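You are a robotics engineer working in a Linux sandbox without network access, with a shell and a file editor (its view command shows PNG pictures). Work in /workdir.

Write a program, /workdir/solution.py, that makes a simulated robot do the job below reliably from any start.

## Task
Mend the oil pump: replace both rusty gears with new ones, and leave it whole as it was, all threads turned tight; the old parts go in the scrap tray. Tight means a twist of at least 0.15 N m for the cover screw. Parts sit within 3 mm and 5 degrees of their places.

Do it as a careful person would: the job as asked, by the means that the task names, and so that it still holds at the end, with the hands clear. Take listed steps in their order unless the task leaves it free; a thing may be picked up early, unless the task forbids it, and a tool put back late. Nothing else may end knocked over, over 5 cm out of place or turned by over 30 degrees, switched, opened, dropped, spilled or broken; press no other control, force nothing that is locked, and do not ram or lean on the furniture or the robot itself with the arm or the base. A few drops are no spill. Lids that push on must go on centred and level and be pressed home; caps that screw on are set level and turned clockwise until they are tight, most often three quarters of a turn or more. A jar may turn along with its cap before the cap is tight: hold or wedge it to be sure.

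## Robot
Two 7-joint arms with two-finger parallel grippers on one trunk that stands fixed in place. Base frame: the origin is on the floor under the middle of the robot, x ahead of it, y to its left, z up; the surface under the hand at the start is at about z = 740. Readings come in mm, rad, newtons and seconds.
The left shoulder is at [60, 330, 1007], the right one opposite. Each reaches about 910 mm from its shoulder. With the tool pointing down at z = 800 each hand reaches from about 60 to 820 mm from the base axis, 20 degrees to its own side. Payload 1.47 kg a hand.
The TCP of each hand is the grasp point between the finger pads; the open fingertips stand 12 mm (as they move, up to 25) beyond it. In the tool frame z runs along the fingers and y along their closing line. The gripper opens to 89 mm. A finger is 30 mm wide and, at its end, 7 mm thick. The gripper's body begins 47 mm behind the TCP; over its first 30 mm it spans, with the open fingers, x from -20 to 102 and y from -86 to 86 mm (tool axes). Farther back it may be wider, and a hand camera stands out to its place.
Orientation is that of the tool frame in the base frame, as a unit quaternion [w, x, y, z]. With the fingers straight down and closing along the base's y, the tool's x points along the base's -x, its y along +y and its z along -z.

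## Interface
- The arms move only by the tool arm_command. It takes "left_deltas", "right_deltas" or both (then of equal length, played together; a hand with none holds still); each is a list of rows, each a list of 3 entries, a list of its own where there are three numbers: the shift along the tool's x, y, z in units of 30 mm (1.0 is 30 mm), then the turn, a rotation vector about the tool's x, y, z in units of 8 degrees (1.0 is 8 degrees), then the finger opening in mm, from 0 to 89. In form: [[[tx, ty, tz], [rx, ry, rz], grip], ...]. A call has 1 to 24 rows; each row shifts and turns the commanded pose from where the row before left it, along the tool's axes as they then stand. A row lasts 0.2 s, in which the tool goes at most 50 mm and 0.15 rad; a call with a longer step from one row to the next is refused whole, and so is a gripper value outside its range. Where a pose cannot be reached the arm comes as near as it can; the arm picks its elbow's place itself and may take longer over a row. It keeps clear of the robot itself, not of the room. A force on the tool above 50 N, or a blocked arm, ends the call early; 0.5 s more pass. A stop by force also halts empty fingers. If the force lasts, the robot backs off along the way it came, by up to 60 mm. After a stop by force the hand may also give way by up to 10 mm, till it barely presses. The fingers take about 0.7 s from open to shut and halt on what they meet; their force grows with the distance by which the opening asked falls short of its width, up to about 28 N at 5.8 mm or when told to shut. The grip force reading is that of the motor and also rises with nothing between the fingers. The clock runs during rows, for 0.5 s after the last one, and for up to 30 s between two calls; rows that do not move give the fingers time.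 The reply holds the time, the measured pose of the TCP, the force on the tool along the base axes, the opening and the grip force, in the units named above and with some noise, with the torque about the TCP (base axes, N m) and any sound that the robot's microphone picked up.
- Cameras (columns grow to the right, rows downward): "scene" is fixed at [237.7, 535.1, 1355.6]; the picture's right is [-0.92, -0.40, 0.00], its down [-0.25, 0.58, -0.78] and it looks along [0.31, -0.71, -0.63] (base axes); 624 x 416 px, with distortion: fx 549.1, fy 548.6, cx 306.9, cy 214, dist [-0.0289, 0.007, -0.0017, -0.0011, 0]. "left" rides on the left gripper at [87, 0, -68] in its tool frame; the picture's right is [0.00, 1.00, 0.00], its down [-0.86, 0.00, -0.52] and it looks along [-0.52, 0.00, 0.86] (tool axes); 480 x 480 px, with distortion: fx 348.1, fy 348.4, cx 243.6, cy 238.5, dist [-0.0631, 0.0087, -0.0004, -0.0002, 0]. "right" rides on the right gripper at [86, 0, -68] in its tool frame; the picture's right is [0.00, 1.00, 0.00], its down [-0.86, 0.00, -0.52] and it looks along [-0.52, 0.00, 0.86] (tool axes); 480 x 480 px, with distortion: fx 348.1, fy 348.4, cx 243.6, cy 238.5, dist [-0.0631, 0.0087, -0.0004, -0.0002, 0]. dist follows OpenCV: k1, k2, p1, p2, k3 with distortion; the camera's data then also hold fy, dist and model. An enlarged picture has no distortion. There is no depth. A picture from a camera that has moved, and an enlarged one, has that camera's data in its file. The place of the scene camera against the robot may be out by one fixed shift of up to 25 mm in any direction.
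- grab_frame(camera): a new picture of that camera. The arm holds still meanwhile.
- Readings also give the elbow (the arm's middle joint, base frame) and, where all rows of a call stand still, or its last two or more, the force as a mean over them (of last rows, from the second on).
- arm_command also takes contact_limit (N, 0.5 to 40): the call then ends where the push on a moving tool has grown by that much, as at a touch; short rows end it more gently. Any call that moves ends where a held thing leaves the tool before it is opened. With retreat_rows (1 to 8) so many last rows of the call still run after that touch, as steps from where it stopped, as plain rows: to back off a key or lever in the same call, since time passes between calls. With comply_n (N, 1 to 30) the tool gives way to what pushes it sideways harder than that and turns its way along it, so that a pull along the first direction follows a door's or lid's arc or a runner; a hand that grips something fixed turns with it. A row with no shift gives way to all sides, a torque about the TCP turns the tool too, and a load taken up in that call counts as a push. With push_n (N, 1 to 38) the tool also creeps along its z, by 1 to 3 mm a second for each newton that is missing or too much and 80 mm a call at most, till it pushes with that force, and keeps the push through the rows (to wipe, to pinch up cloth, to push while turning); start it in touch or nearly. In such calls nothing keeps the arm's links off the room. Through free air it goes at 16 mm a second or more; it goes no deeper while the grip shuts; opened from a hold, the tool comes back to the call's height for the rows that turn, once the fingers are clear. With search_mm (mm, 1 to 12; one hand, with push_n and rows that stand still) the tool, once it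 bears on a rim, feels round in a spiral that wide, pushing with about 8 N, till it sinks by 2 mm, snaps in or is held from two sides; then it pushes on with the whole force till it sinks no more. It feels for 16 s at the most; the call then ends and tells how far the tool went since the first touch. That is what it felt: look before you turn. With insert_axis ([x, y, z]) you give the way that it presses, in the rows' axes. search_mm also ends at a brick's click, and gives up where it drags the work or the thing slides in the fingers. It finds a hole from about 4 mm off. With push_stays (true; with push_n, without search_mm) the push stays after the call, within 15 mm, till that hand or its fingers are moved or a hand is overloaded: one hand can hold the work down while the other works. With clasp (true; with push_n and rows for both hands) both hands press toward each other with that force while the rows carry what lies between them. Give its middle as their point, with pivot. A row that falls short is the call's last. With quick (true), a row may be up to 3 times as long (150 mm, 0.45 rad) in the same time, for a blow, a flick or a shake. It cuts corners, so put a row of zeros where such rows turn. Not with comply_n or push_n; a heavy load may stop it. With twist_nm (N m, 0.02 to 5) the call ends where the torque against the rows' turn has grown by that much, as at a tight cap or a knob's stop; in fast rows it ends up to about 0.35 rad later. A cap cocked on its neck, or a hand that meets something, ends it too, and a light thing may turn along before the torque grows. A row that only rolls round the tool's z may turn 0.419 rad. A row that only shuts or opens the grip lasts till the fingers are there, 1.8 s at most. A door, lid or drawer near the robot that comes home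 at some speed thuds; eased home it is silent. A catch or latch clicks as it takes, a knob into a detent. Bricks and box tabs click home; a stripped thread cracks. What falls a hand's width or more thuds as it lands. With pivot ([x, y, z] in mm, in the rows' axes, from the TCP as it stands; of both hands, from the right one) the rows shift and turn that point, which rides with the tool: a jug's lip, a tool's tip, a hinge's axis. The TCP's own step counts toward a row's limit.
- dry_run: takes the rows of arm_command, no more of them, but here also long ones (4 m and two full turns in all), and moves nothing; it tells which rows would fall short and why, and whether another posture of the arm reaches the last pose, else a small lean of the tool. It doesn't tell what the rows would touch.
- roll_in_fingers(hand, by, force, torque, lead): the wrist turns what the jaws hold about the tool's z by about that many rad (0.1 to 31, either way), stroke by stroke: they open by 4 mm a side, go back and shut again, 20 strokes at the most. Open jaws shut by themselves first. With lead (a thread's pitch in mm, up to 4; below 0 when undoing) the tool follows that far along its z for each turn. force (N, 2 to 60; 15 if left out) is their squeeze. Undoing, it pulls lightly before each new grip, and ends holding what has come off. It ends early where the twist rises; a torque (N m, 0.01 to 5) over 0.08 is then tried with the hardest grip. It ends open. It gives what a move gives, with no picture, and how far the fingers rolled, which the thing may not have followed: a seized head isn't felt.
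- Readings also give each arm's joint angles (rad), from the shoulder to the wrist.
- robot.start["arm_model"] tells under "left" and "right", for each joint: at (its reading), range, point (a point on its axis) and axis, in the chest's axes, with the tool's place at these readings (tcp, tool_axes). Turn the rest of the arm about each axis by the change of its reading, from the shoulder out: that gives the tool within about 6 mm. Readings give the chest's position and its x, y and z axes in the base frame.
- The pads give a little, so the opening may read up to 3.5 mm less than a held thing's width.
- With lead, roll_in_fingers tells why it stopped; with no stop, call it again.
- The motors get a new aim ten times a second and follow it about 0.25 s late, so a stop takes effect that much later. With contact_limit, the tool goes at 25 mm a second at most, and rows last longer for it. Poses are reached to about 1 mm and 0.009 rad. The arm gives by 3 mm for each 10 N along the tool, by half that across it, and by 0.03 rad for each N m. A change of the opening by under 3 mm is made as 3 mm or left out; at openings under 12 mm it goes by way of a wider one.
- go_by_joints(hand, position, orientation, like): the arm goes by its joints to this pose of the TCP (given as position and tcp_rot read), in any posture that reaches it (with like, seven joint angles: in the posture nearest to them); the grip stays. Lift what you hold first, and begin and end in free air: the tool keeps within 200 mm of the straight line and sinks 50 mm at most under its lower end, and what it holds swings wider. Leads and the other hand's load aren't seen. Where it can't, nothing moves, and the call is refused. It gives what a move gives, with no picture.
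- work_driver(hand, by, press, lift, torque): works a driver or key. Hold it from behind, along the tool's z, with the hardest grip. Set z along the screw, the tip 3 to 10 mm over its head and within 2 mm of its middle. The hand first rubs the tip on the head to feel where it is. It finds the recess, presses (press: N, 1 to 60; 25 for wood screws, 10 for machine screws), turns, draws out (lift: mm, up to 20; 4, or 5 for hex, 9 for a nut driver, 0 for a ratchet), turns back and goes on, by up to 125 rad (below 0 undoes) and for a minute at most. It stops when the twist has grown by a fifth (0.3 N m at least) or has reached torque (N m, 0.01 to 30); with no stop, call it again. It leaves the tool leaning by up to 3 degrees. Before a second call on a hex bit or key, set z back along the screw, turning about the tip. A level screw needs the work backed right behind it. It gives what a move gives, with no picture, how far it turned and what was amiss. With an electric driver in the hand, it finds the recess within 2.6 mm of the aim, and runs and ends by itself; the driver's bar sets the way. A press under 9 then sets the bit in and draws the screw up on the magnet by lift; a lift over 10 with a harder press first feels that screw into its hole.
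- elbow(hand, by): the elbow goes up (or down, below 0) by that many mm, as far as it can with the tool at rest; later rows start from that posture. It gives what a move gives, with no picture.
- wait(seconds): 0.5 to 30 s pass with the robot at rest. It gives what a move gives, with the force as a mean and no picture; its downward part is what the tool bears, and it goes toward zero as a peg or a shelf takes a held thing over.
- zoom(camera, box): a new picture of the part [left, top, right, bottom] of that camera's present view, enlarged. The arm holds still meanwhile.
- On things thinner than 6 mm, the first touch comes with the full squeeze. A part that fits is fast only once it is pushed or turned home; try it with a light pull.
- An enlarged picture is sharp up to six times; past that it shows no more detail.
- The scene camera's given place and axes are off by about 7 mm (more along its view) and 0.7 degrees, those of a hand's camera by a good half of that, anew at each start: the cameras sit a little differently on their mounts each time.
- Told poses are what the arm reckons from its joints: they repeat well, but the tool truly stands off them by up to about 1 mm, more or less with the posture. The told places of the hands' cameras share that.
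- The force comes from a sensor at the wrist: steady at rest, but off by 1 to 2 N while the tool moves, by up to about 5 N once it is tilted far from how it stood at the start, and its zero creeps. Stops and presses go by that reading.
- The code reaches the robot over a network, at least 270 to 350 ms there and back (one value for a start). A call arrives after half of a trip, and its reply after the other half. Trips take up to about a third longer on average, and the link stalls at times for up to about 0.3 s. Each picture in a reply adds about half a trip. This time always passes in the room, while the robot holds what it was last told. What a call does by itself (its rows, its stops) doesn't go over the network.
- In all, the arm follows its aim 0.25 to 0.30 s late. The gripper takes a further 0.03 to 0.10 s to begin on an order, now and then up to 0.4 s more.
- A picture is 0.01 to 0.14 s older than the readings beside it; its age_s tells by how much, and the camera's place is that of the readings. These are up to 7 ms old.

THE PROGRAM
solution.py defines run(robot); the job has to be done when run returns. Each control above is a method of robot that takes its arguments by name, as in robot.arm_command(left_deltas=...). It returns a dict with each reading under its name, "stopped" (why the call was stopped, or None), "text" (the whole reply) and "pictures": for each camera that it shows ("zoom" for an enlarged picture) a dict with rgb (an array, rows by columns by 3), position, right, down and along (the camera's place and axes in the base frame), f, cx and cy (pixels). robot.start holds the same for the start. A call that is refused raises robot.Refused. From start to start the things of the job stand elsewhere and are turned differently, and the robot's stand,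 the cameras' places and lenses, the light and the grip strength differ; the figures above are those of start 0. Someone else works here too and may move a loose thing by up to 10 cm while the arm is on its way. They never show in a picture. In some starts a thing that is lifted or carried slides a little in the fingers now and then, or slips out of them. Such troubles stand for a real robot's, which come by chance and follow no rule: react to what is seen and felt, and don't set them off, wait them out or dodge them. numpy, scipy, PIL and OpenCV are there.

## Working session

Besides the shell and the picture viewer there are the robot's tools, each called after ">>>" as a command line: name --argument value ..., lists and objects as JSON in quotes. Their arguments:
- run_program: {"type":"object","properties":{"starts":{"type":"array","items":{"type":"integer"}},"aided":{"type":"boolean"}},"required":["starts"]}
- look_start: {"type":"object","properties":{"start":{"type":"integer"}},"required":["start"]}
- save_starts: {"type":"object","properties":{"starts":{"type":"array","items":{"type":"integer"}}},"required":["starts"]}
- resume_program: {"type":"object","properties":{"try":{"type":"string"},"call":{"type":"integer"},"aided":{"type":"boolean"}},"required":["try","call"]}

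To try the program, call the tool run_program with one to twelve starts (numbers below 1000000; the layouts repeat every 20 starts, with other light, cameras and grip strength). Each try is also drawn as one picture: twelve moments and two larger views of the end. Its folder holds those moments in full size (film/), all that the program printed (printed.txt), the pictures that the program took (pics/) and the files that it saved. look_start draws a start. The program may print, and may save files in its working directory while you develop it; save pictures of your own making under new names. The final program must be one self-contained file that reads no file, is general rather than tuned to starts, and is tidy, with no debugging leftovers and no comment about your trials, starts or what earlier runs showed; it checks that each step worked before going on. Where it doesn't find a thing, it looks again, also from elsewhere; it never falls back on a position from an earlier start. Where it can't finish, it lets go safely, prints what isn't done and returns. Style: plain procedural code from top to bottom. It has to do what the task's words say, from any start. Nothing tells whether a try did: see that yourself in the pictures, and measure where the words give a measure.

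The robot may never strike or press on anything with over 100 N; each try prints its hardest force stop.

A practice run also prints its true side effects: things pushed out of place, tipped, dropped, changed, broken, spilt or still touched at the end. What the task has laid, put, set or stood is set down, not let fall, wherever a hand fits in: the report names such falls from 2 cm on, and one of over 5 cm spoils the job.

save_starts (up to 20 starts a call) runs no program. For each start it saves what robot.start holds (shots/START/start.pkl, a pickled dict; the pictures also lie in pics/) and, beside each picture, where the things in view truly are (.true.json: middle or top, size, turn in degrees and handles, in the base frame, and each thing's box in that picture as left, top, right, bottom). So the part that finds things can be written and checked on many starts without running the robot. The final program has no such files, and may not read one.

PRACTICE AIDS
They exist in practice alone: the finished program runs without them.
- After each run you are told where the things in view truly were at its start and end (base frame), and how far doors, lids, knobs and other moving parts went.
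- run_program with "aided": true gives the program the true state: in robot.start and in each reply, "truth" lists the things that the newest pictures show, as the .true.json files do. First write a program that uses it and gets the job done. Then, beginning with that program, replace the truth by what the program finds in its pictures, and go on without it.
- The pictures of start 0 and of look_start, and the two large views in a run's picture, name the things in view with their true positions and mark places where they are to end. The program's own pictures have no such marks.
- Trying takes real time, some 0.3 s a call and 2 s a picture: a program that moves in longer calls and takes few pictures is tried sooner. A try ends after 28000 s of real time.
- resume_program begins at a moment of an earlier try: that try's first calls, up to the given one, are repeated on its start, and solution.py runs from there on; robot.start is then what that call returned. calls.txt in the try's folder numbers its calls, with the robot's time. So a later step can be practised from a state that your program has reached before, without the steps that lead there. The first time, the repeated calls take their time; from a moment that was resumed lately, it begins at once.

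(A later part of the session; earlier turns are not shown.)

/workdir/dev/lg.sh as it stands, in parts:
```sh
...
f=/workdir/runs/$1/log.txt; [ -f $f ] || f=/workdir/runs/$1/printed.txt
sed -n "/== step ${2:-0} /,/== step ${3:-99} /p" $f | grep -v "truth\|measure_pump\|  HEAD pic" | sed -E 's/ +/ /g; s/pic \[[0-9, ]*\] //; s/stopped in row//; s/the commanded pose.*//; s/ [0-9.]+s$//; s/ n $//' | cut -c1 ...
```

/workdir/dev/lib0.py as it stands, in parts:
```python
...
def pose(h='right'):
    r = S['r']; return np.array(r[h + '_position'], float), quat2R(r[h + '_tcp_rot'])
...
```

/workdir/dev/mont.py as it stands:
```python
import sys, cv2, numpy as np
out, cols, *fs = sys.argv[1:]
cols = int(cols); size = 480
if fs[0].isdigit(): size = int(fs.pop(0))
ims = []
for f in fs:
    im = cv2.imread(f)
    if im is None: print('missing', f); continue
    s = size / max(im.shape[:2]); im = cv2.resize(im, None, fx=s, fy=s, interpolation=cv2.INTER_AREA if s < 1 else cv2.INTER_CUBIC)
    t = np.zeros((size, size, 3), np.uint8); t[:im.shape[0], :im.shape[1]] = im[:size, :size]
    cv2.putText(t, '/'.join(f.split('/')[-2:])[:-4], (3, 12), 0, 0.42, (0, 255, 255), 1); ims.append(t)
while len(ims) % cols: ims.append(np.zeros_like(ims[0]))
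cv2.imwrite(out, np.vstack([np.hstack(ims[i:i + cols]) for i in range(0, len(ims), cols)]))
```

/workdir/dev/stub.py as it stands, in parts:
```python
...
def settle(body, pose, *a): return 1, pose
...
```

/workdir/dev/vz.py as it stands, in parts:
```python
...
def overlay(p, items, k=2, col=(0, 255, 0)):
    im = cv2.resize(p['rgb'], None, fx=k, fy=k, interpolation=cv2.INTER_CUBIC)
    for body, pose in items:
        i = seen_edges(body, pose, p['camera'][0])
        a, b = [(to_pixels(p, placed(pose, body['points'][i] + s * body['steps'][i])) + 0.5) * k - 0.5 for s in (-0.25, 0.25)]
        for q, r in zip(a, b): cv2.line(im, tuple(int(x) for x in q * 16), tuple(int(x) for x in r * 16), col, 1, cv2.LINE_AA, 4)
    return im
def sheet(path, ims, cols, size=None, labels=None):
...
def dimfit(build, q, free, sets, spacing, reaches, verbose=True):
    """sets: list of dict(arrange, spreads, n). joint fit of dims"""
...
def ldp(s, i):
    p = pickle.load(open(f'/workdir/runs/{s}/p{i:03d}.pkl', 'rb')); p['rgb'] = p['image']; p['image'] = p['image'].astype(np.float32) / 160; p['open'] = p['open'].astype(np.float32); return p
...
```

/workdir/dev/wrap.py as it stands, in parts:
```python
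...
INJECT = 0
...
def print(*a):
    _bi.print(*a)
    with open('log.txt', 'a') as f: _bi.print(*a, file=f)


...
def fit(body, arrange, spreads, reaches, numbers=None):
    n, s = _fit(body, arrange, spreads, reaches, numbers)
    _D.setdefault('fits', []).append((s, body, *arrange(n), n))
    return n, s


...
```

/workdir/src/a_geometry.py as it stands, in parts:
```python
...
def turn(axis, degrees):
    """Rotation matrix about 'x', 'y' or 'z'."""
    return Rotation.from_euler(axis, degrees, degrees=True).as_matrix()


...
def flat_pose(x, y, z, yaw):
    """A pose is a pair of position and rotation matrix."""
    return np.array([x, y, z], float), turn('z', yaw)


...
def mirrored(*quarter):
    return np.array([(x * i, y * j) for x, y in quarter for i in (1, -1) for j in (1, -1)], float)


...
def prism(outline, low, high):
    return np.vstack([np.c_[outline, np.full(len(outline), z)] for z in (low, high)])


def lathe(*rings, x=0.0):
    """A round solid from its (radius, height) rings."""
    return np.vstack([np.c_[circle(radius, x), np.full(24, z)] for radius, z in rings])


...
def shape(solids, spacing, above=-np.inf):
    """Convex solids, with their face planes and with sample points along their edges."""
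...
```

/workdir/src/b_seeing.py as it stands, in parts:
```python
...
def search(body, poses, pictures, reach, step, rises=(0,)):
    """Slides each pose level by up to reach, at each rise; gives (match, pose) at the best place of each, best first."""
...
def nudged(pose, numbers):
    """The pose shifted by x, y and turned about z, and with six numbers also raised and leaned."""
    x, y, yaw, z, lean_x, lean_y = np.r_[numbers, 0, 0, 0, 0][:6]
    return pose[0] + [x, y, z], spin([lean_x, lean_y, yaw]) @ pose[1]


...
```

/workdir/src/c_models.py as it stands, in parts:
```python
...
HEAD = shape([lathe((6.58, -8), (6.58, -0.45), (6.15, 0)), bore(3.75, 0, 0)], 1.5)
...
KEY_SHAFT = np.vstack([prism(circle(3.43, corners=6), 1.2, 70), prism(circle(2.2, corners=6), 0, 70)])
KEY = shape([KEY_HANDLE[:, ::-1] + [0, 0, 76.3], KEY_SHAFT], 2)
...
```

>>> run_program --starts '[61,62,64,67]' --aided true

```text
start 61: the program ran to its end; ended at 998 s after 366 calls; force stops 0; side effects: none; picture: runs/033_start61/film.png
truly, at the start (base frame, mm): new gear middle [516.0, 70.0, 764.0], turned -173.0 degrees; new gear middle [698.0, -70.0, 764.0], turned 180.0 degrees; wear plate middle [600.0, 80.0, 799.0], turned -90.0 degrees; pump cover middle [600.0, 80.0, 817.0], turned -90.0 degrees; cover screw middle [600.0, 124.0, 806.0], turned -90.0 degrees; cover screw middle [600.0, 36.0, 806.0], turned -90.0 degrees; scrap tray top [589.0, 287.0, 744.0], turned -75.0 degrees; hex key middle [452.0, -98.0, 788.0], turned -96.0 degrees; key block middle [452.0, -98.0, 760.0], turned -96.0 degrees; gear block middle [590.0, -95.0, 755.0], turned -90.0 degrees; scrap tray middle [589.0, 287.0, 755.0], turned -75.0 degrees; copper bearing shell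 middle [578.0, 490.0, 760.0], turned 180.0 degrees; rod flange nut middle [490.0, 510.0, 746.0], turned -73.0 degrees; silver bearing shell middle [622.0, 490.0, 760.0], turned 180.0 degrees; shell board middle [600.0, 525.0, 751.0], turned -180.0 degrees; rod flange nut middle [490.0, 570.0, 746.0], turned -90.0 degrees
truly, at the end (base frame, mm): new gear middle [516.0, 70.0, 764.0], turned -173.0 degrees; new gear middle [698.0, -70.0, 764.0], turned 180.0 degrees; wear plate middle [600.0, 80.0, 799.0], turned -90.0 degrees; pump cover middle [600.0, 80.0, 817.0], turned -90.0 degrees; cover screw middle [600.0, 124.0, 806.0], turned -90.0 degrees; cover screw middle [600.0, 36.0, 806.0], turned -90.0 degrees; scrap tray top [587.0, 290.0, 744.0], turned -77.0 degrees; key block middle [456.0, -96.0, 760.0], turned -96.0 degrees; gear block middle [590.0, -95.0, 755.0], turned -90.0 degrees; hex key middle [465.0, 202.0, 748.0], turned -60.0 degrees
Setback: the key has left the fingers.
Setback: the key is not to be seen.
Setback: the key is not to be seen.
Setback: the key is no longer where it was.
Setback: the key is not to be seen.
RESULT to_screw (-1,) True
Setback: the key has left the fingers.
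Setback: the key is no longer where it was.
Setback: the key does not go in.
RESULT stow_key () True
Setback: the key has left the fingers.
Setback: the key is no longer where it was.
Setback: the key is not to be seen.
Setback: the key is no longer where it was.
Setback: the key is not to be seen.
Setback: the key is no longer where it was.
Setback: the key is not to be seen.
Setback: the key is no longer where it was.
Setback: the key is not to be seen.
RESULT to_screw (1,) False
HALT

start 62: the program ran to its end; ended at 248 s after 99 calls; force stops 0; side effects: op key is still touched; picture: runs/033_start62/film.png
truly, at the start (base frame, mm): new gear middle [746.0, -279.0, 764.0], turned 138.0 degrees; new gear middle [562.0, -150.0, 757.0], turned 10.0 degrees; wear plate middle [650.0, -20.0, 799.0], turned -90.0 degrees; pump cover middle [650.0, -20.0, 817.0], turned -90.0 degrees; cover screw middle [650.0, 24.0, 806.0], turned -90.0 degrees; cover screw middle [650.0, -64.0, 806.0], turned -90.0 degrees; scrap tray top [587.0, 148.0, 744.0], turned -46.0 degrees; hex key middle [533.0, -267.0, 788.0], turned -119.0 degrees; key block middle [533.0, -267.0, 760.0], turned -119.0 degrees; gear block middle [536.0, -65.0, 755.0], turned -82.0 degrees; scrap tray middle [587.0, 148.0, 755.0], turned -46.0 degrees
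truly, at the end (base frame, mm): new gear middle [746.0, -279.0, 764.0], turned 138.0 degrees; new gear middle [562.0, -151.0, 757.0], turned 12.0 degrees; wear plate middle [650.0, -20.0, 799.0], turned -90.0 degrees; pump cover middle [650.0, -20.0, 817.0], turned -90.0 degrees; cover screw middle [650.0, 24.0, 806.0], turned -90.0 degrees; cover screw middle [650.0, -64.0, 806.0], turned -90.0 degrees; scrap tray top [587.0, 148.0, 744.0], turned -46.0 degrees; hex key middle [661.0, -208.0, 781.0], turned -150.0 degrees; key block middle [532.0, -267.0, 760.0], turned -119.0 degrees; gear block middle [536.0, -65.0, 755.0], turned -82.0 degrees; leaflet middle [916.0, 71.0, 873.0], turned -81.0 degrees; scrap tray middle [587.0, 148.0, 755.0], turned -46.0 degrees; rod flange nut middle [540.0, 410.0, 746.0], turned -73.0 degrees
Setback: the key has left the fingers.
Setback: the key is no longer where it was.
Setback: the key did not come to rest at the height of its place.
Setback: there is no room to set the key down.
Setback: there is no room to set the key down.
Setback: there is no room to set the key down.
Setback: there is no room to set the key down.
Setback: there is no room to set the key down.
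Setback: there is no room to set the key down.
RESULT to_screw (-1,) False
HALT

start 64: the program ran to its end; ended at 420 s after 146 calls; force stops 0; side effects: none; picture: runs/033_start64/film.png
truly, at the start (base frame, mm): new gear middle [453.0, 45.0, 764.0], turned -66.0 degrees; new gear middle [526.0, -76.0, 757.0], turned -91.0 degrees; wear plate middle [550.0, 80.0, 799.0], turned -90.0 degrees; pump cover middle [550.0, 80.0, 817.0], turned -90.0 degrees; cover screw middle [550.0, 124.0, 806.0], turned -90.0 degrees; cover screw middle [550.0, 36.0, 806.0], turned -90.0 degrees; scrap tray top [467.0, 259.0, 744.0], turned -119.0 degrees; hex key middle [409.0, -63.0, 788.0], turned -102.0 degrees; scrap tray middle [467.0, 259.0, 755.0], turned -119.0 degrees; key block middle [409.0, -63.0, 760.0], turned -102.0 degrees; gear block middle [609.0, -91.0, 755.0], turned -89.0 degrees; copper bearing shell middle [528.0, 490.0, 760.0], turned 180.0 degrees; silver bearing shell middle [572.0, 490.0, 760.0], turned 180.0 degrees; rod flange nut middle [440.0, 510.0, 746.0], turned -73.0 degrees; shell board middle [550.0, 525.0, 751.0], turned -180.0 degrees; short wrist pin middle [550.0, 565.0, 757.0], turned -90.0 degrees
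truly, at the end (base frame, mm): new gear middle [453.0, 45.0, 764.0], turned -66.0 degrees; new gear middle [526.0, -76.0, 757.0], turned -91.0 degrees; wear plate middle [550.0, 80.0, 799.0], turned -90.0 degrees; pump cover middle [550.0, 80.0, 817.0], turned -90.0 degrees; cover screw middle [550.0, 124.0, 806.0], turned -90.0 degrees; cover screw middle [550.0, 36.0, 806.0], turned -90.0 degrees; scrap tray top [467.0, 259.0, 744.0], turned -119.0 degrees; key block middle [409.0, -63.0, 760.0], turned -102.0 degrees; scrap tray middle [467.0, 259.0, 755.0], turned -119.0 degrees; gear block middle [609.0, -91.0, 755.0], turned -89.0 degrees
Setback: the key has left the fingers.
Setback: the key is not to be seen.
Setback: the key is not to be seen.
Setback: the key is no longer where it was.
Setback: the key is not to be seen.
Setback: the key is no longer where it was.
Setback: the key is not to be seen.
Setback: the key is not to be seen.
Setback: the key is not to be seen.
RESULT to_screw (-1,) False
HALT

start 67: the program ran to its end; ended at 667 s after 368 calls; force stops 0; side effects: op key is still touched; picture: runs/033_start67/film.png
truly, at the start (base frame, mm): new gear middle [634.0, -312.0, 757.0], turned 85.0 degrees; new gear middle [683.0, -144.0, 764.0], turned -164.0 degrees; wear plate middle [600.0, -20.0, 799.0], turned -90.0 degrees; pump cover middle [600.0, -20.0, 817.0], turned -90.0 degrees; cover screw middle [600.0, 24.0, 806.0], turned -90.0 degrees; cover screw middle [600.0, -64.0, 806.0], turned -90.0 degrees; scrap tray top [500.0, 162.0, 744.0], turned -55.0 degrees; scrap tray middle [500.0, 162.0, 755.0], turned -55.0 degrees; hex key middle [437.0, -229.0, 788.0], turned -86.0 degrees; key block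 middle [437.0, -229.0, 760.0], turned -86.0 degrees; copper bearing shell middle [578.0, 390.0, 760.0], turned 180.0 degrees; rod flange nut middle [490.0, 410.0, 746.0], turned -73.0 degrees; silver bearing shell middle [622.0, 390.0, 760.0], turned 180.0 degrees; gear block middle [576.0, -225.0, 755.0], turned -115.0 degrees; shell board middle [600.0, 425.0, 751.0], turned -180.0 degrees
truly, at the end (base frame, mm): new gear middle [634.0, -312.0, 757.0], turned 85.0 degrees; new gear middle [683.0, -144.0, 764.0], turned -164.0 degrees; wear plate middle [600.0, -20.0, 799.0], turned -90.0 degrees; pump cover middle [600.0, -20.0, 817.0], turned -90.0 degrees; cover screw middle [600.0, 24.0, 806.0], turned -90.0 degrees; cover screw middle [600.0, -64.0, 806.0], turned -90.0 degrees; scrap tray top [500.0, 162.0, 744.0], turned -55.0 degrees; hex key middle [449.0, -240.0, 852.0], turned 49.0 degrees; key block middle [439.0, -230.0, 760.0], turned -84.0 degrees; gear block middle [576.0, -225.0, 755.0], turned -115.0 degrees; rod flange nut middle [490.0, 410.0, 746.0], turned -73.0 degrees; scrap tray middle [500.0, 162.0, 755.0], turned -55.0 degrees; copper bearing shell middle [578.0, 390.0, 760.0], turned 180.0 degrees
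Setback: the key has left the fingers.
Setback: the key does not go in.
Setback: the key does not go in.
Setback: the key does not go in.
Setback: the key does not go in.
Setback: the key does not go in.
Setback: the key does not go in.
Setback: the key does not go in.
Setback: the key does not go in.
RESULT to_screw (-1,) False
HALT
```

```bash
cd /workdir && cat > dev/lk.sh <<'E'
#!/bin/bash
# lk.sh run name [from-line-pattern]: compact recovery log with the truth of one thing
f=/workdir/runs/$1/log.txt
sed -n '/INJECT/,$p' $f | grep -v "measure_pump\|  HEAD pic" | python3 -c "
import sys,re
for l in sys.stdin:
    l=re.sub(' +',' ',l.rstrip())
    if ' truth ' in l:
        m=[t for t in eval(l[l.index('['):]) if '$2' in t[0]]
        print(' T',m[0][1:] if m else '',end=''); continue
    l=re.sub(r'stopped in row|the commanded pose.*|share |\.\d+s$| n (?=\d|$)','',l); l=re.sub(r'^ ?[\d.]+ ','',l)
    print('\n'+l[:${W:-150}],end='')
" | sed -n "${3:-1},${4:-200}p"; echo
E
chmod +x dev/lk.sh; dev/lk.sh 033_start61 'hex key' 1 62
```

```text
#87 INJECT key row 8 of 9 d 25
#88 SOUND heard: thud, thud, thud
Setback: the key has left the fingers.
#95 inspect_place key KEY pic [18, 19] 0.35 [605.3, 73.0, 696.4] yaw -88.5 tilt 31.3232 T 
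#101 look_round_for key KEY_BLOCK pic [20, 21] 0.26 [563.9, 228.3, 739.3] yaw -72.2 tilt 0.036 T 
Setback: the key is not to be seen.
#107 look_round_for key KEY_BLOCK pic [22, 23] 0.26 [567.9, 228.8, 738.4] yaw -71.5 tilt 0.013 T 
Setback: the key is not to be seen.
#113 inspect_place key KEY pic [24, 25] 0.41 [606.5, 97.1, 693.3] yaw -89.2 tilt 30.9168 T 
#125 note_fallen key [634.2, 330.2, 746.7] yaw 118.0 tilt 88.9 fitted False
#125 inspect_place key KEY pic [28, 29] 0.62 [634.2, 330.2, 747.0] yaw 118.0 tilt 88.994 T ([672.0, 350.0, 748.0], 118.0, 90)
#125 look_round_for key KEY_BLOCK pic [26, 27] 0.25 [653.3, 367.0, 738.2] yaw -55.6 tilt 0.0138 T ([672.0, 350.0, 748.0], 118.0, 90)
#128 measure_loose key KEY pic [30] 0.47 [632.3, 329.2, 749.2] yaw 118.3 tilt 88.90 T ([672.0, 350.0, 748.0], 118.0, 90)
#133 take key by left opening 80 w 64.0 lean 0 hold [69.1 0. 16.5]
#136 measure_hold KEY pic [31] 0.67 [435.8, 191.2, 775.3] yaw 119.7 tilt 84.5 n [2.88, 0.09, -1.03, -0.4, -2.39, -0.12] 0 T ([477.0, 214.0, 777.0], 120.0, 88)
#139 rest_on at [500. 228. 761.] dz 1.8 lean 2
#142 measure_loose key KEY pic [32] 0.38 [443.2, 194.6, 745.1] yaw 120.2 tilt 84.00 T ([480.0, 216.0, 748.0], 120.0, 90)
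Setback: the key is no longer where it was.
#148 match_key KEY pic [33, 34] 0.17 [459.2, -103.5, 746.2] yaw -101.4 tilt 0.00 T 
#148 look_round_for key KEY_BLOCK pic [33, 34] 0.89 [453.2, -97.3, 738.4] yaw -96.5 tilt 0.013 T 
Setback: the key is not to be seen.
#154 note_fallen key [443.9, 194.7, 747.6] yaw 120.1 tilt 89.5 fitted False
#154 inspect_place key KEY pic [35, 36] 0.58 [443.9, 194.7, 747.2] yaw 120.1 tilt 89.5119 T ([480.0, 216.0, 748.0], 120.0, 90)
#157 measure_loose key KEY pic [37] 0.47 [444.0, 195.1, 747.8] yaw 120.2 tilt 89.50 T ([480.0, 216.0, 748.0], 120.0, 90)
#160 take key by left opening 80 w 64.0 lean 48 hold [38.3 0. 73.7]
#163 measure_hold KEY pic [38] 0.61 [452.9, -97.4, 794.4] yaw 98.8 tilt 2.8 n [0.8, 0.2, -0.07, -0.13, -2.85, 0.27] 0 T ([453.0, -98.0, 836.0], 99.0, 1)
#163 measure_loose key block KEY_BLOCK pic [38] 0.79 [453.4, -97.1, 740.3] yaw -96.2 tilt 0.00 T ([453.0, -98.0, 836.0], 99.0, 1)
#165 press_home key calls 2 off [-0.1 -0.3 1.4] tip [0.1 0.1 1.5] lean 38.3 F [-0.3 0.1 0.7]
#169 measure_loose key KEY pic [39] 0.95 [455.0, -97.2, 745.7] yaw 98.7 tilt 0.00 T ([454.0, -97.0, 788.0], 99.0, 0)
#172 take key by left opening 40 w 15.6 lean 0 hold [-1. -0. 68.6]
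#176 measure_hold KEY pic [40, 41] 0.85 [600.6, 125.1, 855.5] yaw 54.0 tilt 0.6 n [-0.26, -0.16, -0.14, -0.03, -0.45, 0.54] 0 T ([600.0, 125.0, 898.0], 54.0, 0) T  T 
#176 sight_screw rise 0.1 roll 82 hold [-1.2 -0.2 68.5]
RESULT to_screw (-1,) True
#176 == step 7 stow_key () real 1134
#176 INJECT key row 1 of 9 d 24
#177 SOUND heard: thud
Setback: the key has left the fingers.
#183 note_fallen key [537.3, 86.0, 768.5] yaw -3.4 tilt 89.2 fitted False
#183 inspect_place key KEY pic [42, 43] 0.51 [537.3, 86.0, 768.5] yaw -3.4 tilt 89.2127 T 
#186 measure_loose key KEY pic [44] 0.31 [540.8, 87.3, 767.6] yaw -7.7 tilt 89.20 T 
Setback: the key is no longer where it was.
#192 match_key KEY pic [45, 46] 0.17 [461.2, -102.5, 746.2] yaw -103.7 tilt 0.00 T 
#198 note_fallen key [416.1, 61.6, 747.7] yaw -9.7 tilt 89.6 fitted False
#198 inspect_place key KEY pic [47, 48] 0.59 [416.1, 61.6, 748.5] yaw -9.7 tilt 89.6103 T ([408.0, 20.0, 748.0], -9.0, 90)
#198 look_round_for key KEY_BLOCK pic [45, 46] 0.89 [454.8, -96.7, 738.8] yaw -96.6 tilt 0.0117 T ([408.0, 20.0, 748.0], -9.0, 90)
#201 measure_loose key KEY pic [49] 0.64 [415.5, 59.5, 751.0] yaw -9.4 tilt 89.60 T ([408.0, 20.0, 748.0], -9.0, 90)
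#206 take key by left opening 80 w 64.0 lean 0 hold [-68. 0. 16.]
#209 measure_hold KEY pic [50] 0.77 [425.3, 206.9, 783.6] yaw 119.8 tilt 89.3 n [1.86, 0.21, -8.91, 0.34, -2.91, -0.02] 0 T ([458.0, 226.0, 777.0], 120.0, 87)
#212 rest_on at [481. 239. 758.] dz 6.1 lean 3
#216 measure_loose key KEY pic [51] 0.46 [421.7, 204.6, 748.6] yaw 120.3 tilt 89.40 T ([458.0, 226.0, 748.0], 120.0, 90)
#221 take key by left opening 80 w 64.0 lean 48 hold [39.5 -0. 70. ]
#224 measure_hold KEY pic [52] 0.58 [460.8, -95.9, 796.0] yaw 98.8 tilt 2.5 n [-3.53, -0.02, 3.56, -0.01, -2.52, 0.15] 0 T ([461.0, -96.0, 838.0], 99.0, 1)
#224 measure_loose key block KEY_BLOCK pic [52] 0.75 [455.1, -96.6, 740.3] yaw -96.0 tilt 0.00 T ([461.0, -96.0, 838.0], 99.0, 1)
#253 press_home key calls 29 off [ 1.4 -1.4 64.4] tip [ 0.8 -1.4 64.4] lean 39.4 F [-0.5 0.2 -0.6]
Setback: the key does not go in.
#256 measure_hold KEY pic [53] 0.60 [461.4, -96.4, 795.7] yaw 98.9 tilt 1.2 n [-4.86, -0.13, 3.69, 0.03, -0.99, 0.08] 0 T ([463.0, -96.0, 838.0], 99.0, 2)
#256 measure_loose key block KEY_BLOCK pic [53] 0.81 [454.9, -96.7, 740.4] yaw -96.4 tilt 0.00 T ([463.0, -96.0, 838.0], 99.0, 2)
#258 press_home key calls 2 off [ 0.2 -0.4 1.6] tip [ 0.3 -0.3 1.6] lean 38.4 F [-0.2 -0.2 0.6]
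#262 measure_loose key KEY pic [54] 0.94 [456.9, -97.2, 745.8] yaw 98.5 tilt 0.00 T ([456.0, -97.0, 788.0], 99.0, 0)
#267 take key by left opening 40 w 15.6 lean 0 hold [ 0.3 -0. 69.5]
#270 measure_hold KEY pic [55] 0.83 [455.8, -96.0, 796.1] yaw 83.9 tilt 0.4 n [-0.59, -0.26, -0.4, -0.04, -0.44, 0.4] 0 T ([455.0, -96.0, 838.0], 84.0, 0)
```

```bash
cd /workdir && ls runs/033_start61/f0[345]*KEY_*.jpg | grep -v BLOCK | tr '\n' ' '; python3 dev/mont.py v/a.png 3 520 runs/033_start61/f030_KEY_*.jpg runs/033_start61/f032_KEY_*.jpg runs/033_start61/f037_KEY_*.jpg runs/033_start61/f049_KEY_*.jpg runs/033_start61/f052_KEY_5*.jpg runs/033_start61/f043_KEY_*.jpg
```

```text
runs/033_start61/f030_KEY_47.jpg runs/033_start61/f031_KEY_66.jpg runs/033_start61/f032_KEY_37.jpg runs/033_start61/f033_KEY_16.jpg runs/033_start61/f034_KEY_16.jpg runs/033_start61/f035_KEY_58.jpg runs/033_start61/f036_KEY_58.jpg runs/033_start61/f037_KEY_46.jpg runs/033_start61/f038_KEY_60.jpg runs/033_start61/f039_KEY_94.jpg runs/033_start61/f040_KEY_85.jpg runs/033_start61/f041_KEY_85.jpg runs/033_start61/f042_KEY_50.jpg runs/033_start61/f043_KEY_50.jpg runs/033_start61/f044_KEY_31.jpg runs/033_start61/f045_KEY_17.jpg runs/033_start61/f046_KEY_17.jpg runs/033_start61/f047_KEY_59.jpg runs/033_start61/f048_KEY_59.jpg runs/033_start61/f049_KEY_63.jpg runs/033_start61/f050_KEY_77.jpg runs/033_start61/f051_KEY_46.jpg runs/033_start61/f052_KEY_58.jpg runs/033_start61/f053_KEY_59.jpg runs/033_start61/f054_KEY_94.jpg runs/033_start61/f055_KEY_83.jpg runs/033_start61/f056_KEY_92.jpg runs/033_start61/f057_KEY_37.jpg runs/033_start61/f058_KEY_37.jpg 
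```

View /workdir/v/a.png

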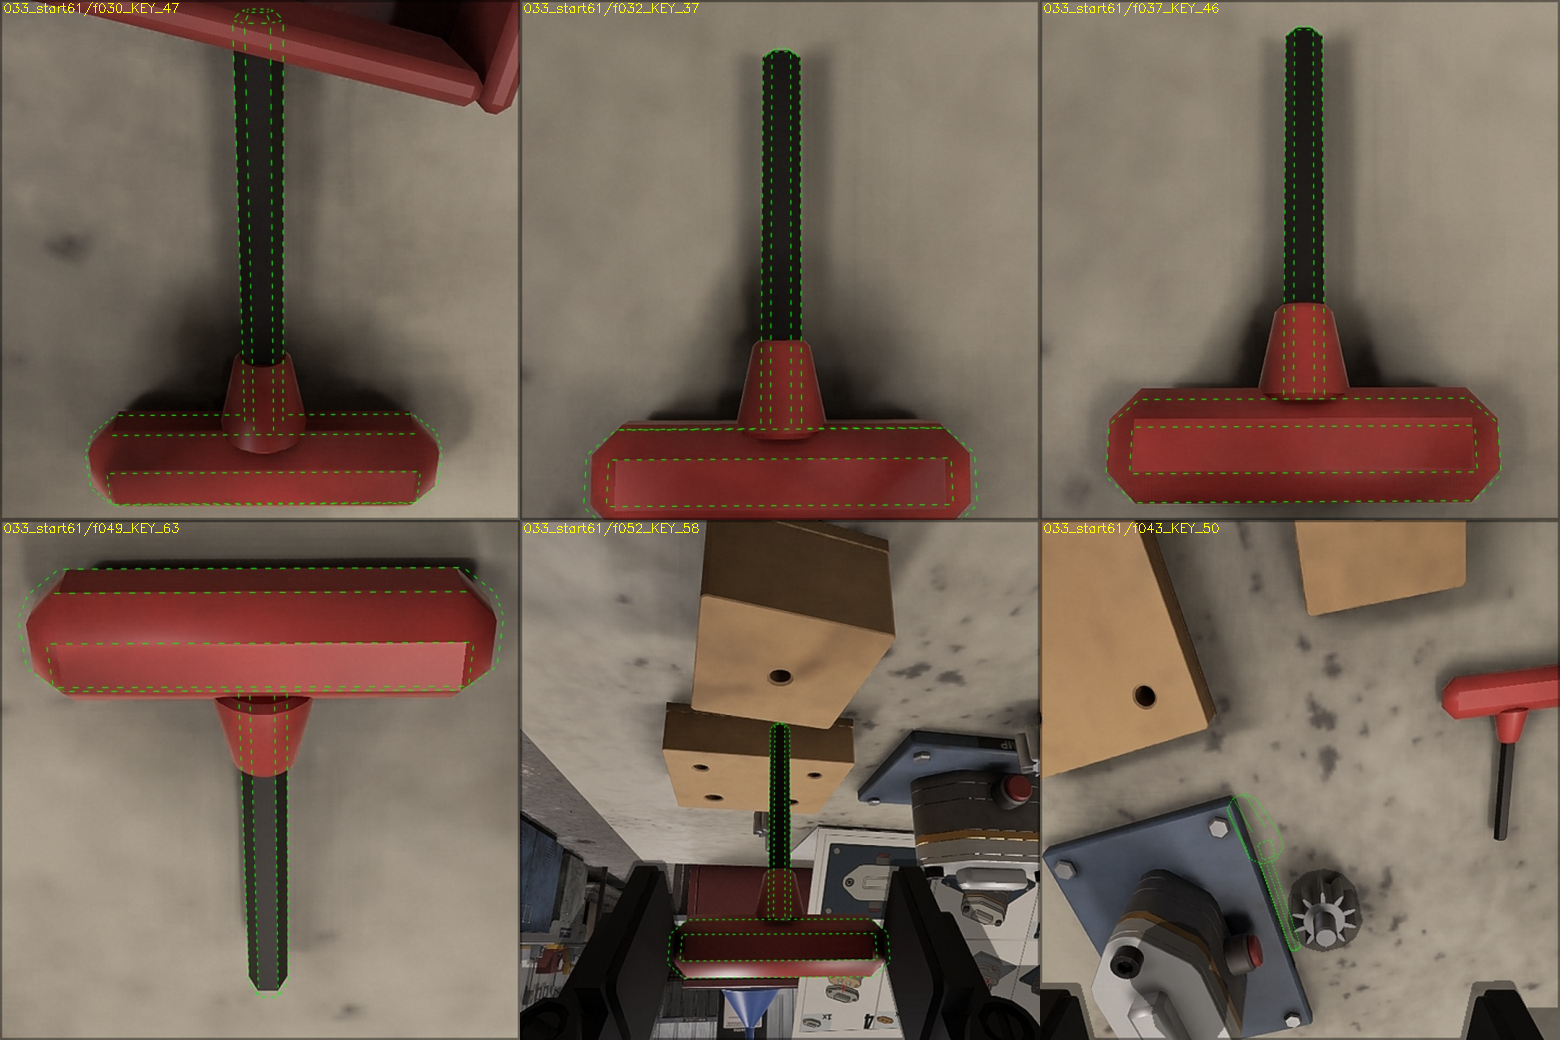

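```bash
cd /workdir && W=135 dev/lk.sh 033_start62 'hex key' 1 18;  W=135 dev/lk.sh 033_start67 'hex key' 1 22; W=135 dev/lk.sh 033_start64 'hex key' | grep -v Setback | head -24
```

```text
#63 INJECT key row 7 of 19 d 181
#64 SOUND heard: thud
Setback: the key has left the fingers.
#70 note_fallen key [689.0, -106.2, 765.0] yaw -135.6 tilt 107.7 fitted False
#70 inspect_place key KEY pic [18, 19] 0.50 [689.0, -106.2, 765.0] yaw -135.6 tilt 107.7246 T 
#73 measure_loose key KEY pic [20] 0.23 [693.5, -104.0, 764.8] yaw -130.6 tilt 107.70 T 
Setback: the key is no longer where it was.
#79 match_key KEY pic [21, 22] 0.14 [538.7, -261.4, 743.6] yaw -20.1 tilt 0.00 T 
#85 note_fallen key [376.3, -194.8, 747.2] yaw 102.8 tilt 89.3 fitted False
#85 inspect_place key KEY pic [23, 24] 0.55 [376.3, -194.8, 746.8] yaw 102.8 tilt 89.3150 T ([418.0, -186.0, 748.0], -77.0, 90)
#85 look_round_for key KEY_BLOCK pic [21, 22] 0.84 [532.6, -266.8, 738.7] yaw -119.1 tilt 0.0166 T 
#88 measure_loose key KEY pic [25] 0.57 [377.1, -194.7, 747.4] yaw 102.9 tilt 89.30 T ([418.0, -186.0, 748.0], -77.0, 90)
#93 take key by right opening 80 w 63.9 lean 8 hold [-67.2 -0. 5.7]
#96 measure_hold KEY pic [26] 0.70 [644.4, -175.5, 786.3] yaw 29.7 tilt 89.4 n [4.84, -0.39, -9.78, -0.02, -3.21, 0.27] 0 T ([664.0, -209.0, 779.0], -150.0, 87)
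Setback: the key did not come to rest at the height of its place.
Setback: there is no room to set the key down.
Setback: there is no room to set the key down.


#69 INJECT key row 18 of 23 d 42
Setback: the key has left the fingers.
#76 inspect_place key KEY pic [18, 19] 0.32 [519.6, -16.8, 707.1] yaw 40.6 tilt 27.5246 T ([474.0, -18.0, 748.0], 47.0, 90)
#88 note_fallen key [442.3, 11.3, 747.8] yaw 47.1 tilt 89.8 fitted False
#88 inspect_place key KEY pic [22, 23] 0.56 [442.3, 11.3, 746.9] yaw 47.1 tilt 89.8158 T ([474.0, -18.0, 748.0], 47.0, 90)
#88 look_round_for key KEY_BLOCK pic [20, 21] 0.25 [501.3, 102.3, 732.8] yaw -54.4 tilt 0.0197 T ([474.0, -18.0, 748.0], 47.0, 90)
#92 measure_loose key KEY pic [24] 0.70 [440.6, 12.8, 748.7] yaw 47.1 tilt 89.80 T ([474.0, -18.0, 748.0], 47.0, 90)
#97 take key by right opening 80 w 64.0 lean 8 hold [68. 0. 5.2]
#100 measure_hold KEY pic [25] 0.71 [437.7, -61.7, 773.9] yaw 30.1 tilt 85.5 n [0.62, -0.16, -0.59, -0.03, -0.84, -0.04] 0 T ([460.0, -101.0, 776.0], 30.0, 86)
#103 rest_on at [ 471. -120. 761.] dz 2.0 lean 11
#107 measure_loose key KEY pic [26] 0.60 [439.9, -64.6, 746.5] yaw 29.9 tilt 85.50 T ([461.0, -102.0, 748.0], 30.0, 90)
#112 take key by right opening 80 w 64.0 lean 40 hold [42.8 0. 66.9]
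#115 measure_hold KEY pic [27] 0.56 [428.0, -222.6, 794.1] yaw 49.4 tilt 1.6 n [8.9, -0.36, -7.03, -0.0, 1.18, 0.07] 1 T ([437.0, -230.0, 838.0], 50.0, 5)
#115 measure_loose key block KEY_BLOCK pic [27] 0.73 [436.8, -229.5, 739.7] yaw -85.6 tilt 0.00 T ([437.0, -230.0, 838.0], 50.0, 5)
#144 press_home key calls 29 off [ 1.2 -2.1 48.5] tip [ 1. -1.6 48.4] lean 44.2 F [-0.3 0.6 0. ]
Setback: the key does not go in.
#147 measure_hold KEY pic [28] 0.61 [429.6, -223.0, 794.8] yaw 49.6 tilt 2.5 n [7.1, -0.16, -5.86, -0.14, 2.51, -0.22] 0 T ([439.0, -231.0, 839.0], 50.0, 6)
#147 measure_loose key block KEY_BLOCK pic [28] 0.73 [437.7, -230.4, 739.9] yaw -84.0 tilt 0.00 T ([439.0, -231.0, 839.0], 50.0, 6)
#176 press_home key calls 29 off [ 0.2 -2.2 62.2] tip [ 0.1 -1.9 62.1] lean 46.7 F [ 0.1 0.8 -0.2]
Setback: the key does not go in.
#179 measure_hold KEY pic [29] 0.60 [436.7, -228.8, 795.4] yaw 49.4 tilt 0.5 n [1.29, -0.05, -1.2, -0.05, 0.58, -0.06] 1 T ([446.0, -236.0, 840.0], 49.0, 3)


#62 INJECT key row 7 of 8 d 27
#63 SOUND heard: thud, thud
#69 inspect_place key KEY pic [18, 19] 0.32 [478.0, 143.9, 853.1] yaw 156.7 tilt 152.6243 T 
#75 look_round_for key KEY_BLOCK pic [20, 21] 0.32 [476.5, 204.2, 741.3] yaw -120.6 tilt 0.040 T 
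#81 look_round_for key KEY_BLOCK pic [22, 23] 0.22 [477.2, 199.8, 740.5] yaw -119.0 tilt 0.012 T 
#87 inspect_place key KEY pic [24, 25] 0.42 [569.2, 95.9, 688.5] yaw -89.3 tilt 19.4180 T 
#99 note_fallen key [547.7, 429.8, 747.9] yaw 96.7 tilt 89.6 fitted False
#99 inspect_place key KEY pic [28, 29] 0.58 [547.7, 429.8, 747.7] yaw 96.7 tilt 89.692 T ([590.0, 433.0, 748.0], 97.0, 90)
#99 look_round_for key KEY_BLOCK pic [26, 27] 0.22 [550.2, 200.3, 738.5] yaw -91.2 tilt 0.0134 T 
#102 measure_loose key KEY pic [30] 0.45 [549.8, 430.1, 750.3] yaw 96.2 tilt 89.60 T ([590.0, 433.0, 748.0], 97.0, 90)
#109 match_key KEY pic [31, 32] 0.13 [418.6, -69.1, 743.1] yaw -83.9 tilt 0.00 T 
#109 look_round_for key KEY_BLOCK pic [31, 32] 0.86 [409.7, -62.2, 738.6] yaw -102.7 tilt 0.017 T 
#116 note_fallen key [547.8, 430.2, 743.6] yaw 95.6 tilt 86.4 fitted False
#116 inspect_place key KEY pic [33, 34] 0.48 [547.8, 430.2, 742.0] yaw 95.6 tilt 86.4125 T ([590.0, 433.0, 748.0], 97.0, 90)
#121 measure_loose key KEY pic [35] 0.40 [550.3, 429.7, 745.8] yaw 96.5 tilt 86.40 T ([590.0, 433.0, 748.0], 97.0, 90)
#128 match_key KEY pic [36, 37] 0.13 [417.2, -67.0, 745.4] yaw -75.1 tilt 0.00 T 
#128 look_round_for key KEY_BLOCK pic [36, 37] 0.87 [409.7, -62.2, 739.1] yaw -102.7 tilt 0.017 T 
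#134 inspect_place key KEY pic [38, 39] 0.45 [547.3, 429.0, 746.9] yaw 96.3 tilt 88.6119 T ([590.0, 433.0, 748.0], 97.0, 90)
#140 look_round_for key KEY_BLOCK pic [40, 41] 0.41 [415.9, -64.4, 738.6] yaw -102.7 tilt 0.041 T 
#146 look_round_for key KEY_BLOCK pic [42, 43] 0.42 [406.4, -71.4, 738.5] yaw -102.6 tilt 0.010 T 
RESULT to_screw (-1,) False
HALT
#146 END real 1204
```

View /workdir/runs/033_start64/film.png

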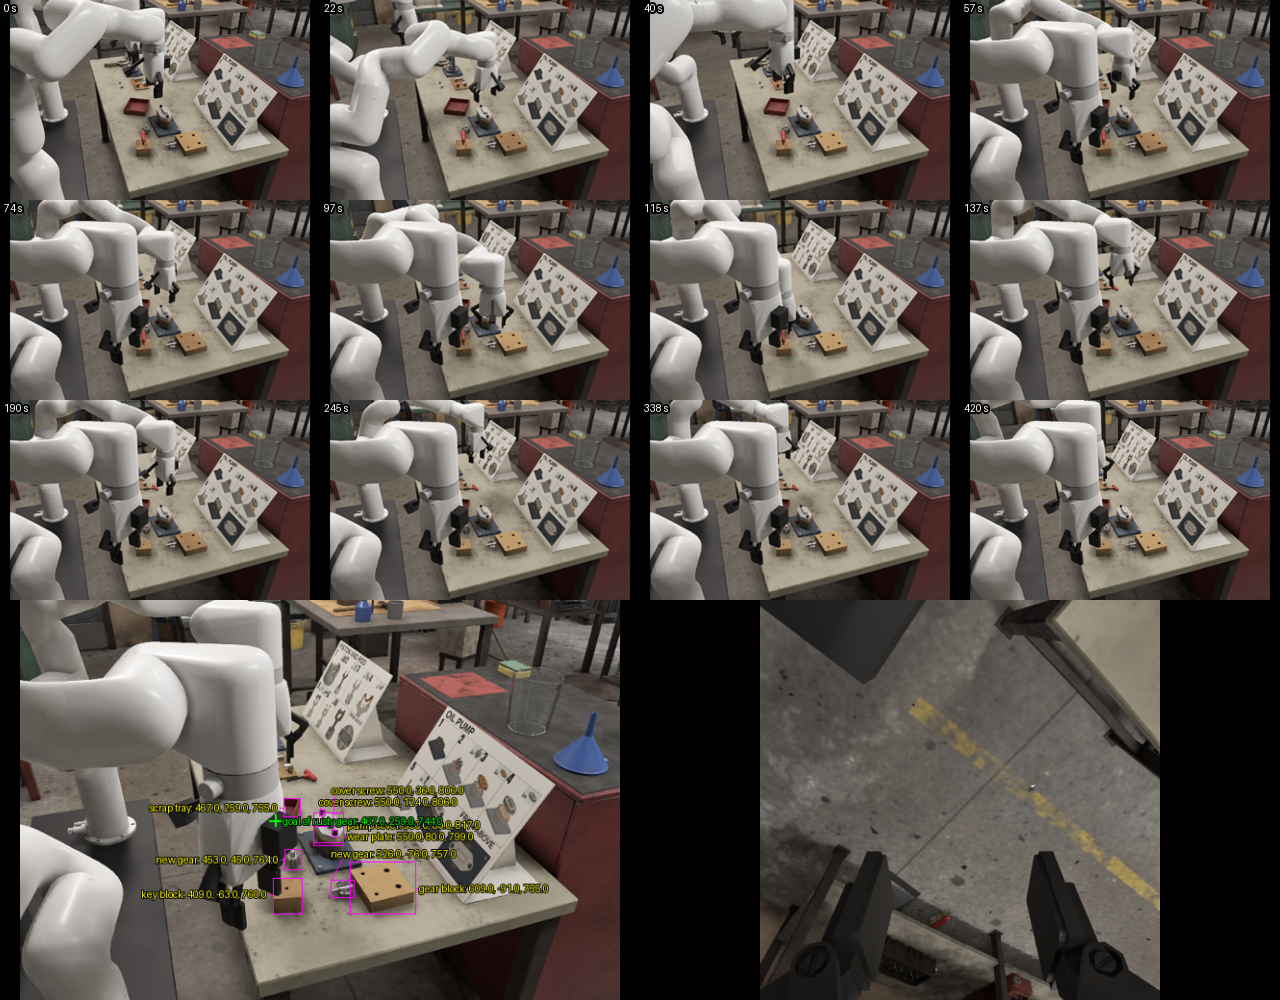

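```bash
cd /workdir && cat > /tmp/t4.py <<'E'
exec(open('/workdir/dev/vz.py').read())
import re
def build(q):
    h=np.vstack([prism(mirrored((q['hz'],q['fy']),(q['fz'],q['hy'])),-q['L1'],q['L1']),prism(mirrored((q['ez'],q['ey'])),-q['L2'],q['L2'])])
    return [h[:,::-1]+[0,0,q['zc']],KEY_SHAFT,lathe((q['r1'],q['z1']),(q['r2'],q['z2']))]
q=dict(hz=8.3,fy=3.05,fz=4,hy=8,L1=27.2,L2=31.9,ez=4,ey=3,zc=75.8,r1=4.5,z1=52,r2=7,z2=67.5)
sets=[]
def add(run,ids,pose,sp=(3,3,3,3,3,3)):
    ps=[ldp(run,i) for i in ids]
    sets.append(dict(arrange=lambda n:(nudged(pose,n),ps),spreads=sp,n=np.zeros(6),tag=(run,ids)))
B=shape(build(q),2)
for run in ('033_start61','033_start62','033_start67','033_start64'):
    L=open(f'/workdir/runs/{run}/log.txt').read().split('\n')
    for l in L:
        m=re.search(r'(inspect_place|measure_loose) key KEY pic (\[.*?\]) share ([\d.]+) (\[.*?\]) yaw ([-\d.]+) tilt ([-\d.]+)',l)
        if not m: continue
        ids,sh,pos,yaw,tilt=[eval(m.group(i)) for i in range(2,7)]
        if abs(tilt-89)<3 and pos[2]<751.5 and sh>0.44 and len(sets)<40:
            ps=[ldp(run,i) for i in ids]
            cands=[(np.array([*pos[:2],748.]),turn('z',yaw+s*90)@turn('y',90)@turn('z',90)) for s in (1,-1)]
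            s,pose=max((settle(B,c,ps,(3,2,1,.6),(3,3,3,3,3,3)) for c in cands),key=lambda r:r[0])
            if s>0.5: add(run,ids,pose,(3,3,3,.3,1,1))
        elif tilt<1 and sh>0.8 and run=='033_start61': add(run,ids,flat_pose(*pos,yaw),(3,3,3,1,.3,.3))
print(len(sets))
q=dimfit(build,q,list(q),sets,2,[1.5,1,1,.7,.7,.5,.5])
B=shape(build(q),2)
print([(s['tag'][1],round(fit(B,lambda n:s['arrange'](n+s['n']),s['spreads'],[.5])[1],2),round(s['arrange'](s['n'])[0][0][2],1)) for s in sets])
ims=[overlay(s['arrange'](s['n'])[1][0],[(B,s['arrange'](s['n'])[0])]) for s in sets if len(s['tag'][1])==1][:6]
sheet('/workdir/v/a.png',ims,3,500)
E
python3 /tmp/t4.py
```

```text
23
1.5 share 0.704 {'hz': 8.7, 'fy': 2.92, 'fz': 4.06, 'hy': 7.99, 'L1': 27.07, 'L2': 31.96, 'ez': 3.86, 'ey': 2.79, 'zc': 75.66, 'r1': 4.4, 'z1': 52.42, 'r2': 7.8, 'z2': 67.66}
1 share 0.796 {'hz': 8.89, 'fy': 2.96, 'fz': 4.05, 'hy': 8.03, 'L1': 27.02, 'L2': 31.97, 'ez': 3.81, 'ey': 2.83, 'zc': 75.6, 'r1': 4.36, 'z1': 52.52, 'r2': 8.06, 'z2': 67.65}
1 share 0.828 {'hz': 8.96, 'fy': 2.98, 'fz': 4.05, 'hy': 8.04, 'L1': 27.01, 'L2': 31.97, 'ez': 3.81, 'ey': 2.87, 'zc': 75.56, 'r1': 4.35, 'z1': 52.51, 'r2': 8.13, 'z2': 67.61}
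0.7 share 0.836 {'hz': 8.96, 'fy': 2.99, 'fz': 4.05, 'hy': 8.04, 'L1': 27.02, 'L2': 31.97, 'ez': 3.84, 'ey': 2.9, 'zc': 75.53, 'r1': 4.34, 'z1': 52.49, 'r2': 8.18, 'z2': 67.57}
0.7 share 0.838 {'hz': 8.97, 'fy': 2.99, 'fz': 4.05, 'hy': 8.04, 'L1': 27.02, 'L2': 31.97, 'ez': 3.86, 'ey': 2.91, 'zc': 75.49, 'r1': 4.33, 'z1': 52.46, 'r2': 8.19, 'z2': 67.54}
0.5 share 0.838 {'hz': 8.97, 'fy': 2.99, 'fz': 4.05, 'hy': 8.04, 'L1': 27.02, 'L2': 31.97, 'ez': 3.86, 'ey': 2.92, 'zc': 75.48, 'r1': 4.33, 'z1': 52.44, 'r2': 8.2, 'z2': 67.52}
0.5 share 0.838 {'hz': 8.97, 'fy': 2.99, 'fz': 4.05, 'hy': 8.04, 'L1': 27.02, 'L2': 31.97, 'ez': 3.87, 'ey': 2.92, 'zc': 75.47, 'r1': 4.33, 'z1': 52.44, 'r2': 8.2, 'z2': 67.51}
[([17], np.float64(0.91), np.float64(745.8)), ([28, 29], np.float64(0.9), np.float64(747.5)), ([30], np.float64(0.74), np.float64(749.9)), ([35, 36], np.float64(0.84), np.float64(747.4)), ([37], np.float64(0.79), np.float64(748.1)), ([39], np.float64(0.92), np.float64(745.8)), ([47, 48], np.float64(0.87), np.float64(748.7)), ([49], np.float64(0.9), np.float64(748.2)), ([51], np.float64(0.78), np.float64(748.3)), ([54], np.float64(0.92), np.float64(745.9)), ([56], np.float64(0.92), np.float64(745.7)), ([61, 62], np.float64(0.85), np.float64(750.0)), ([63], np.float64(0.85), np.float64(749.2)), ([68, 69], np.float64(0.82), np.float64(746.4)), ([73, 74], np.float64(0.82), np.float64(747.4)), ([23, 24], np.float64(0.81), np.float64(747.6)), ([25], np.float64(0.8), np.float64(747.7)), ([22, 23], np.float64(0.88), np.float64(747.0)), ([24], np.float64(0.9), np.float64(749.5)), ([28, 29], np.float64(0.85), np.float64(748.3)), ([30], np.float64(0.75), np.float64(748.2)), ([33, 34], np.float64(0.72), np.float64(747.2)), ([38, 39], np.float64(0.73), np.float64(746.9))]
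```

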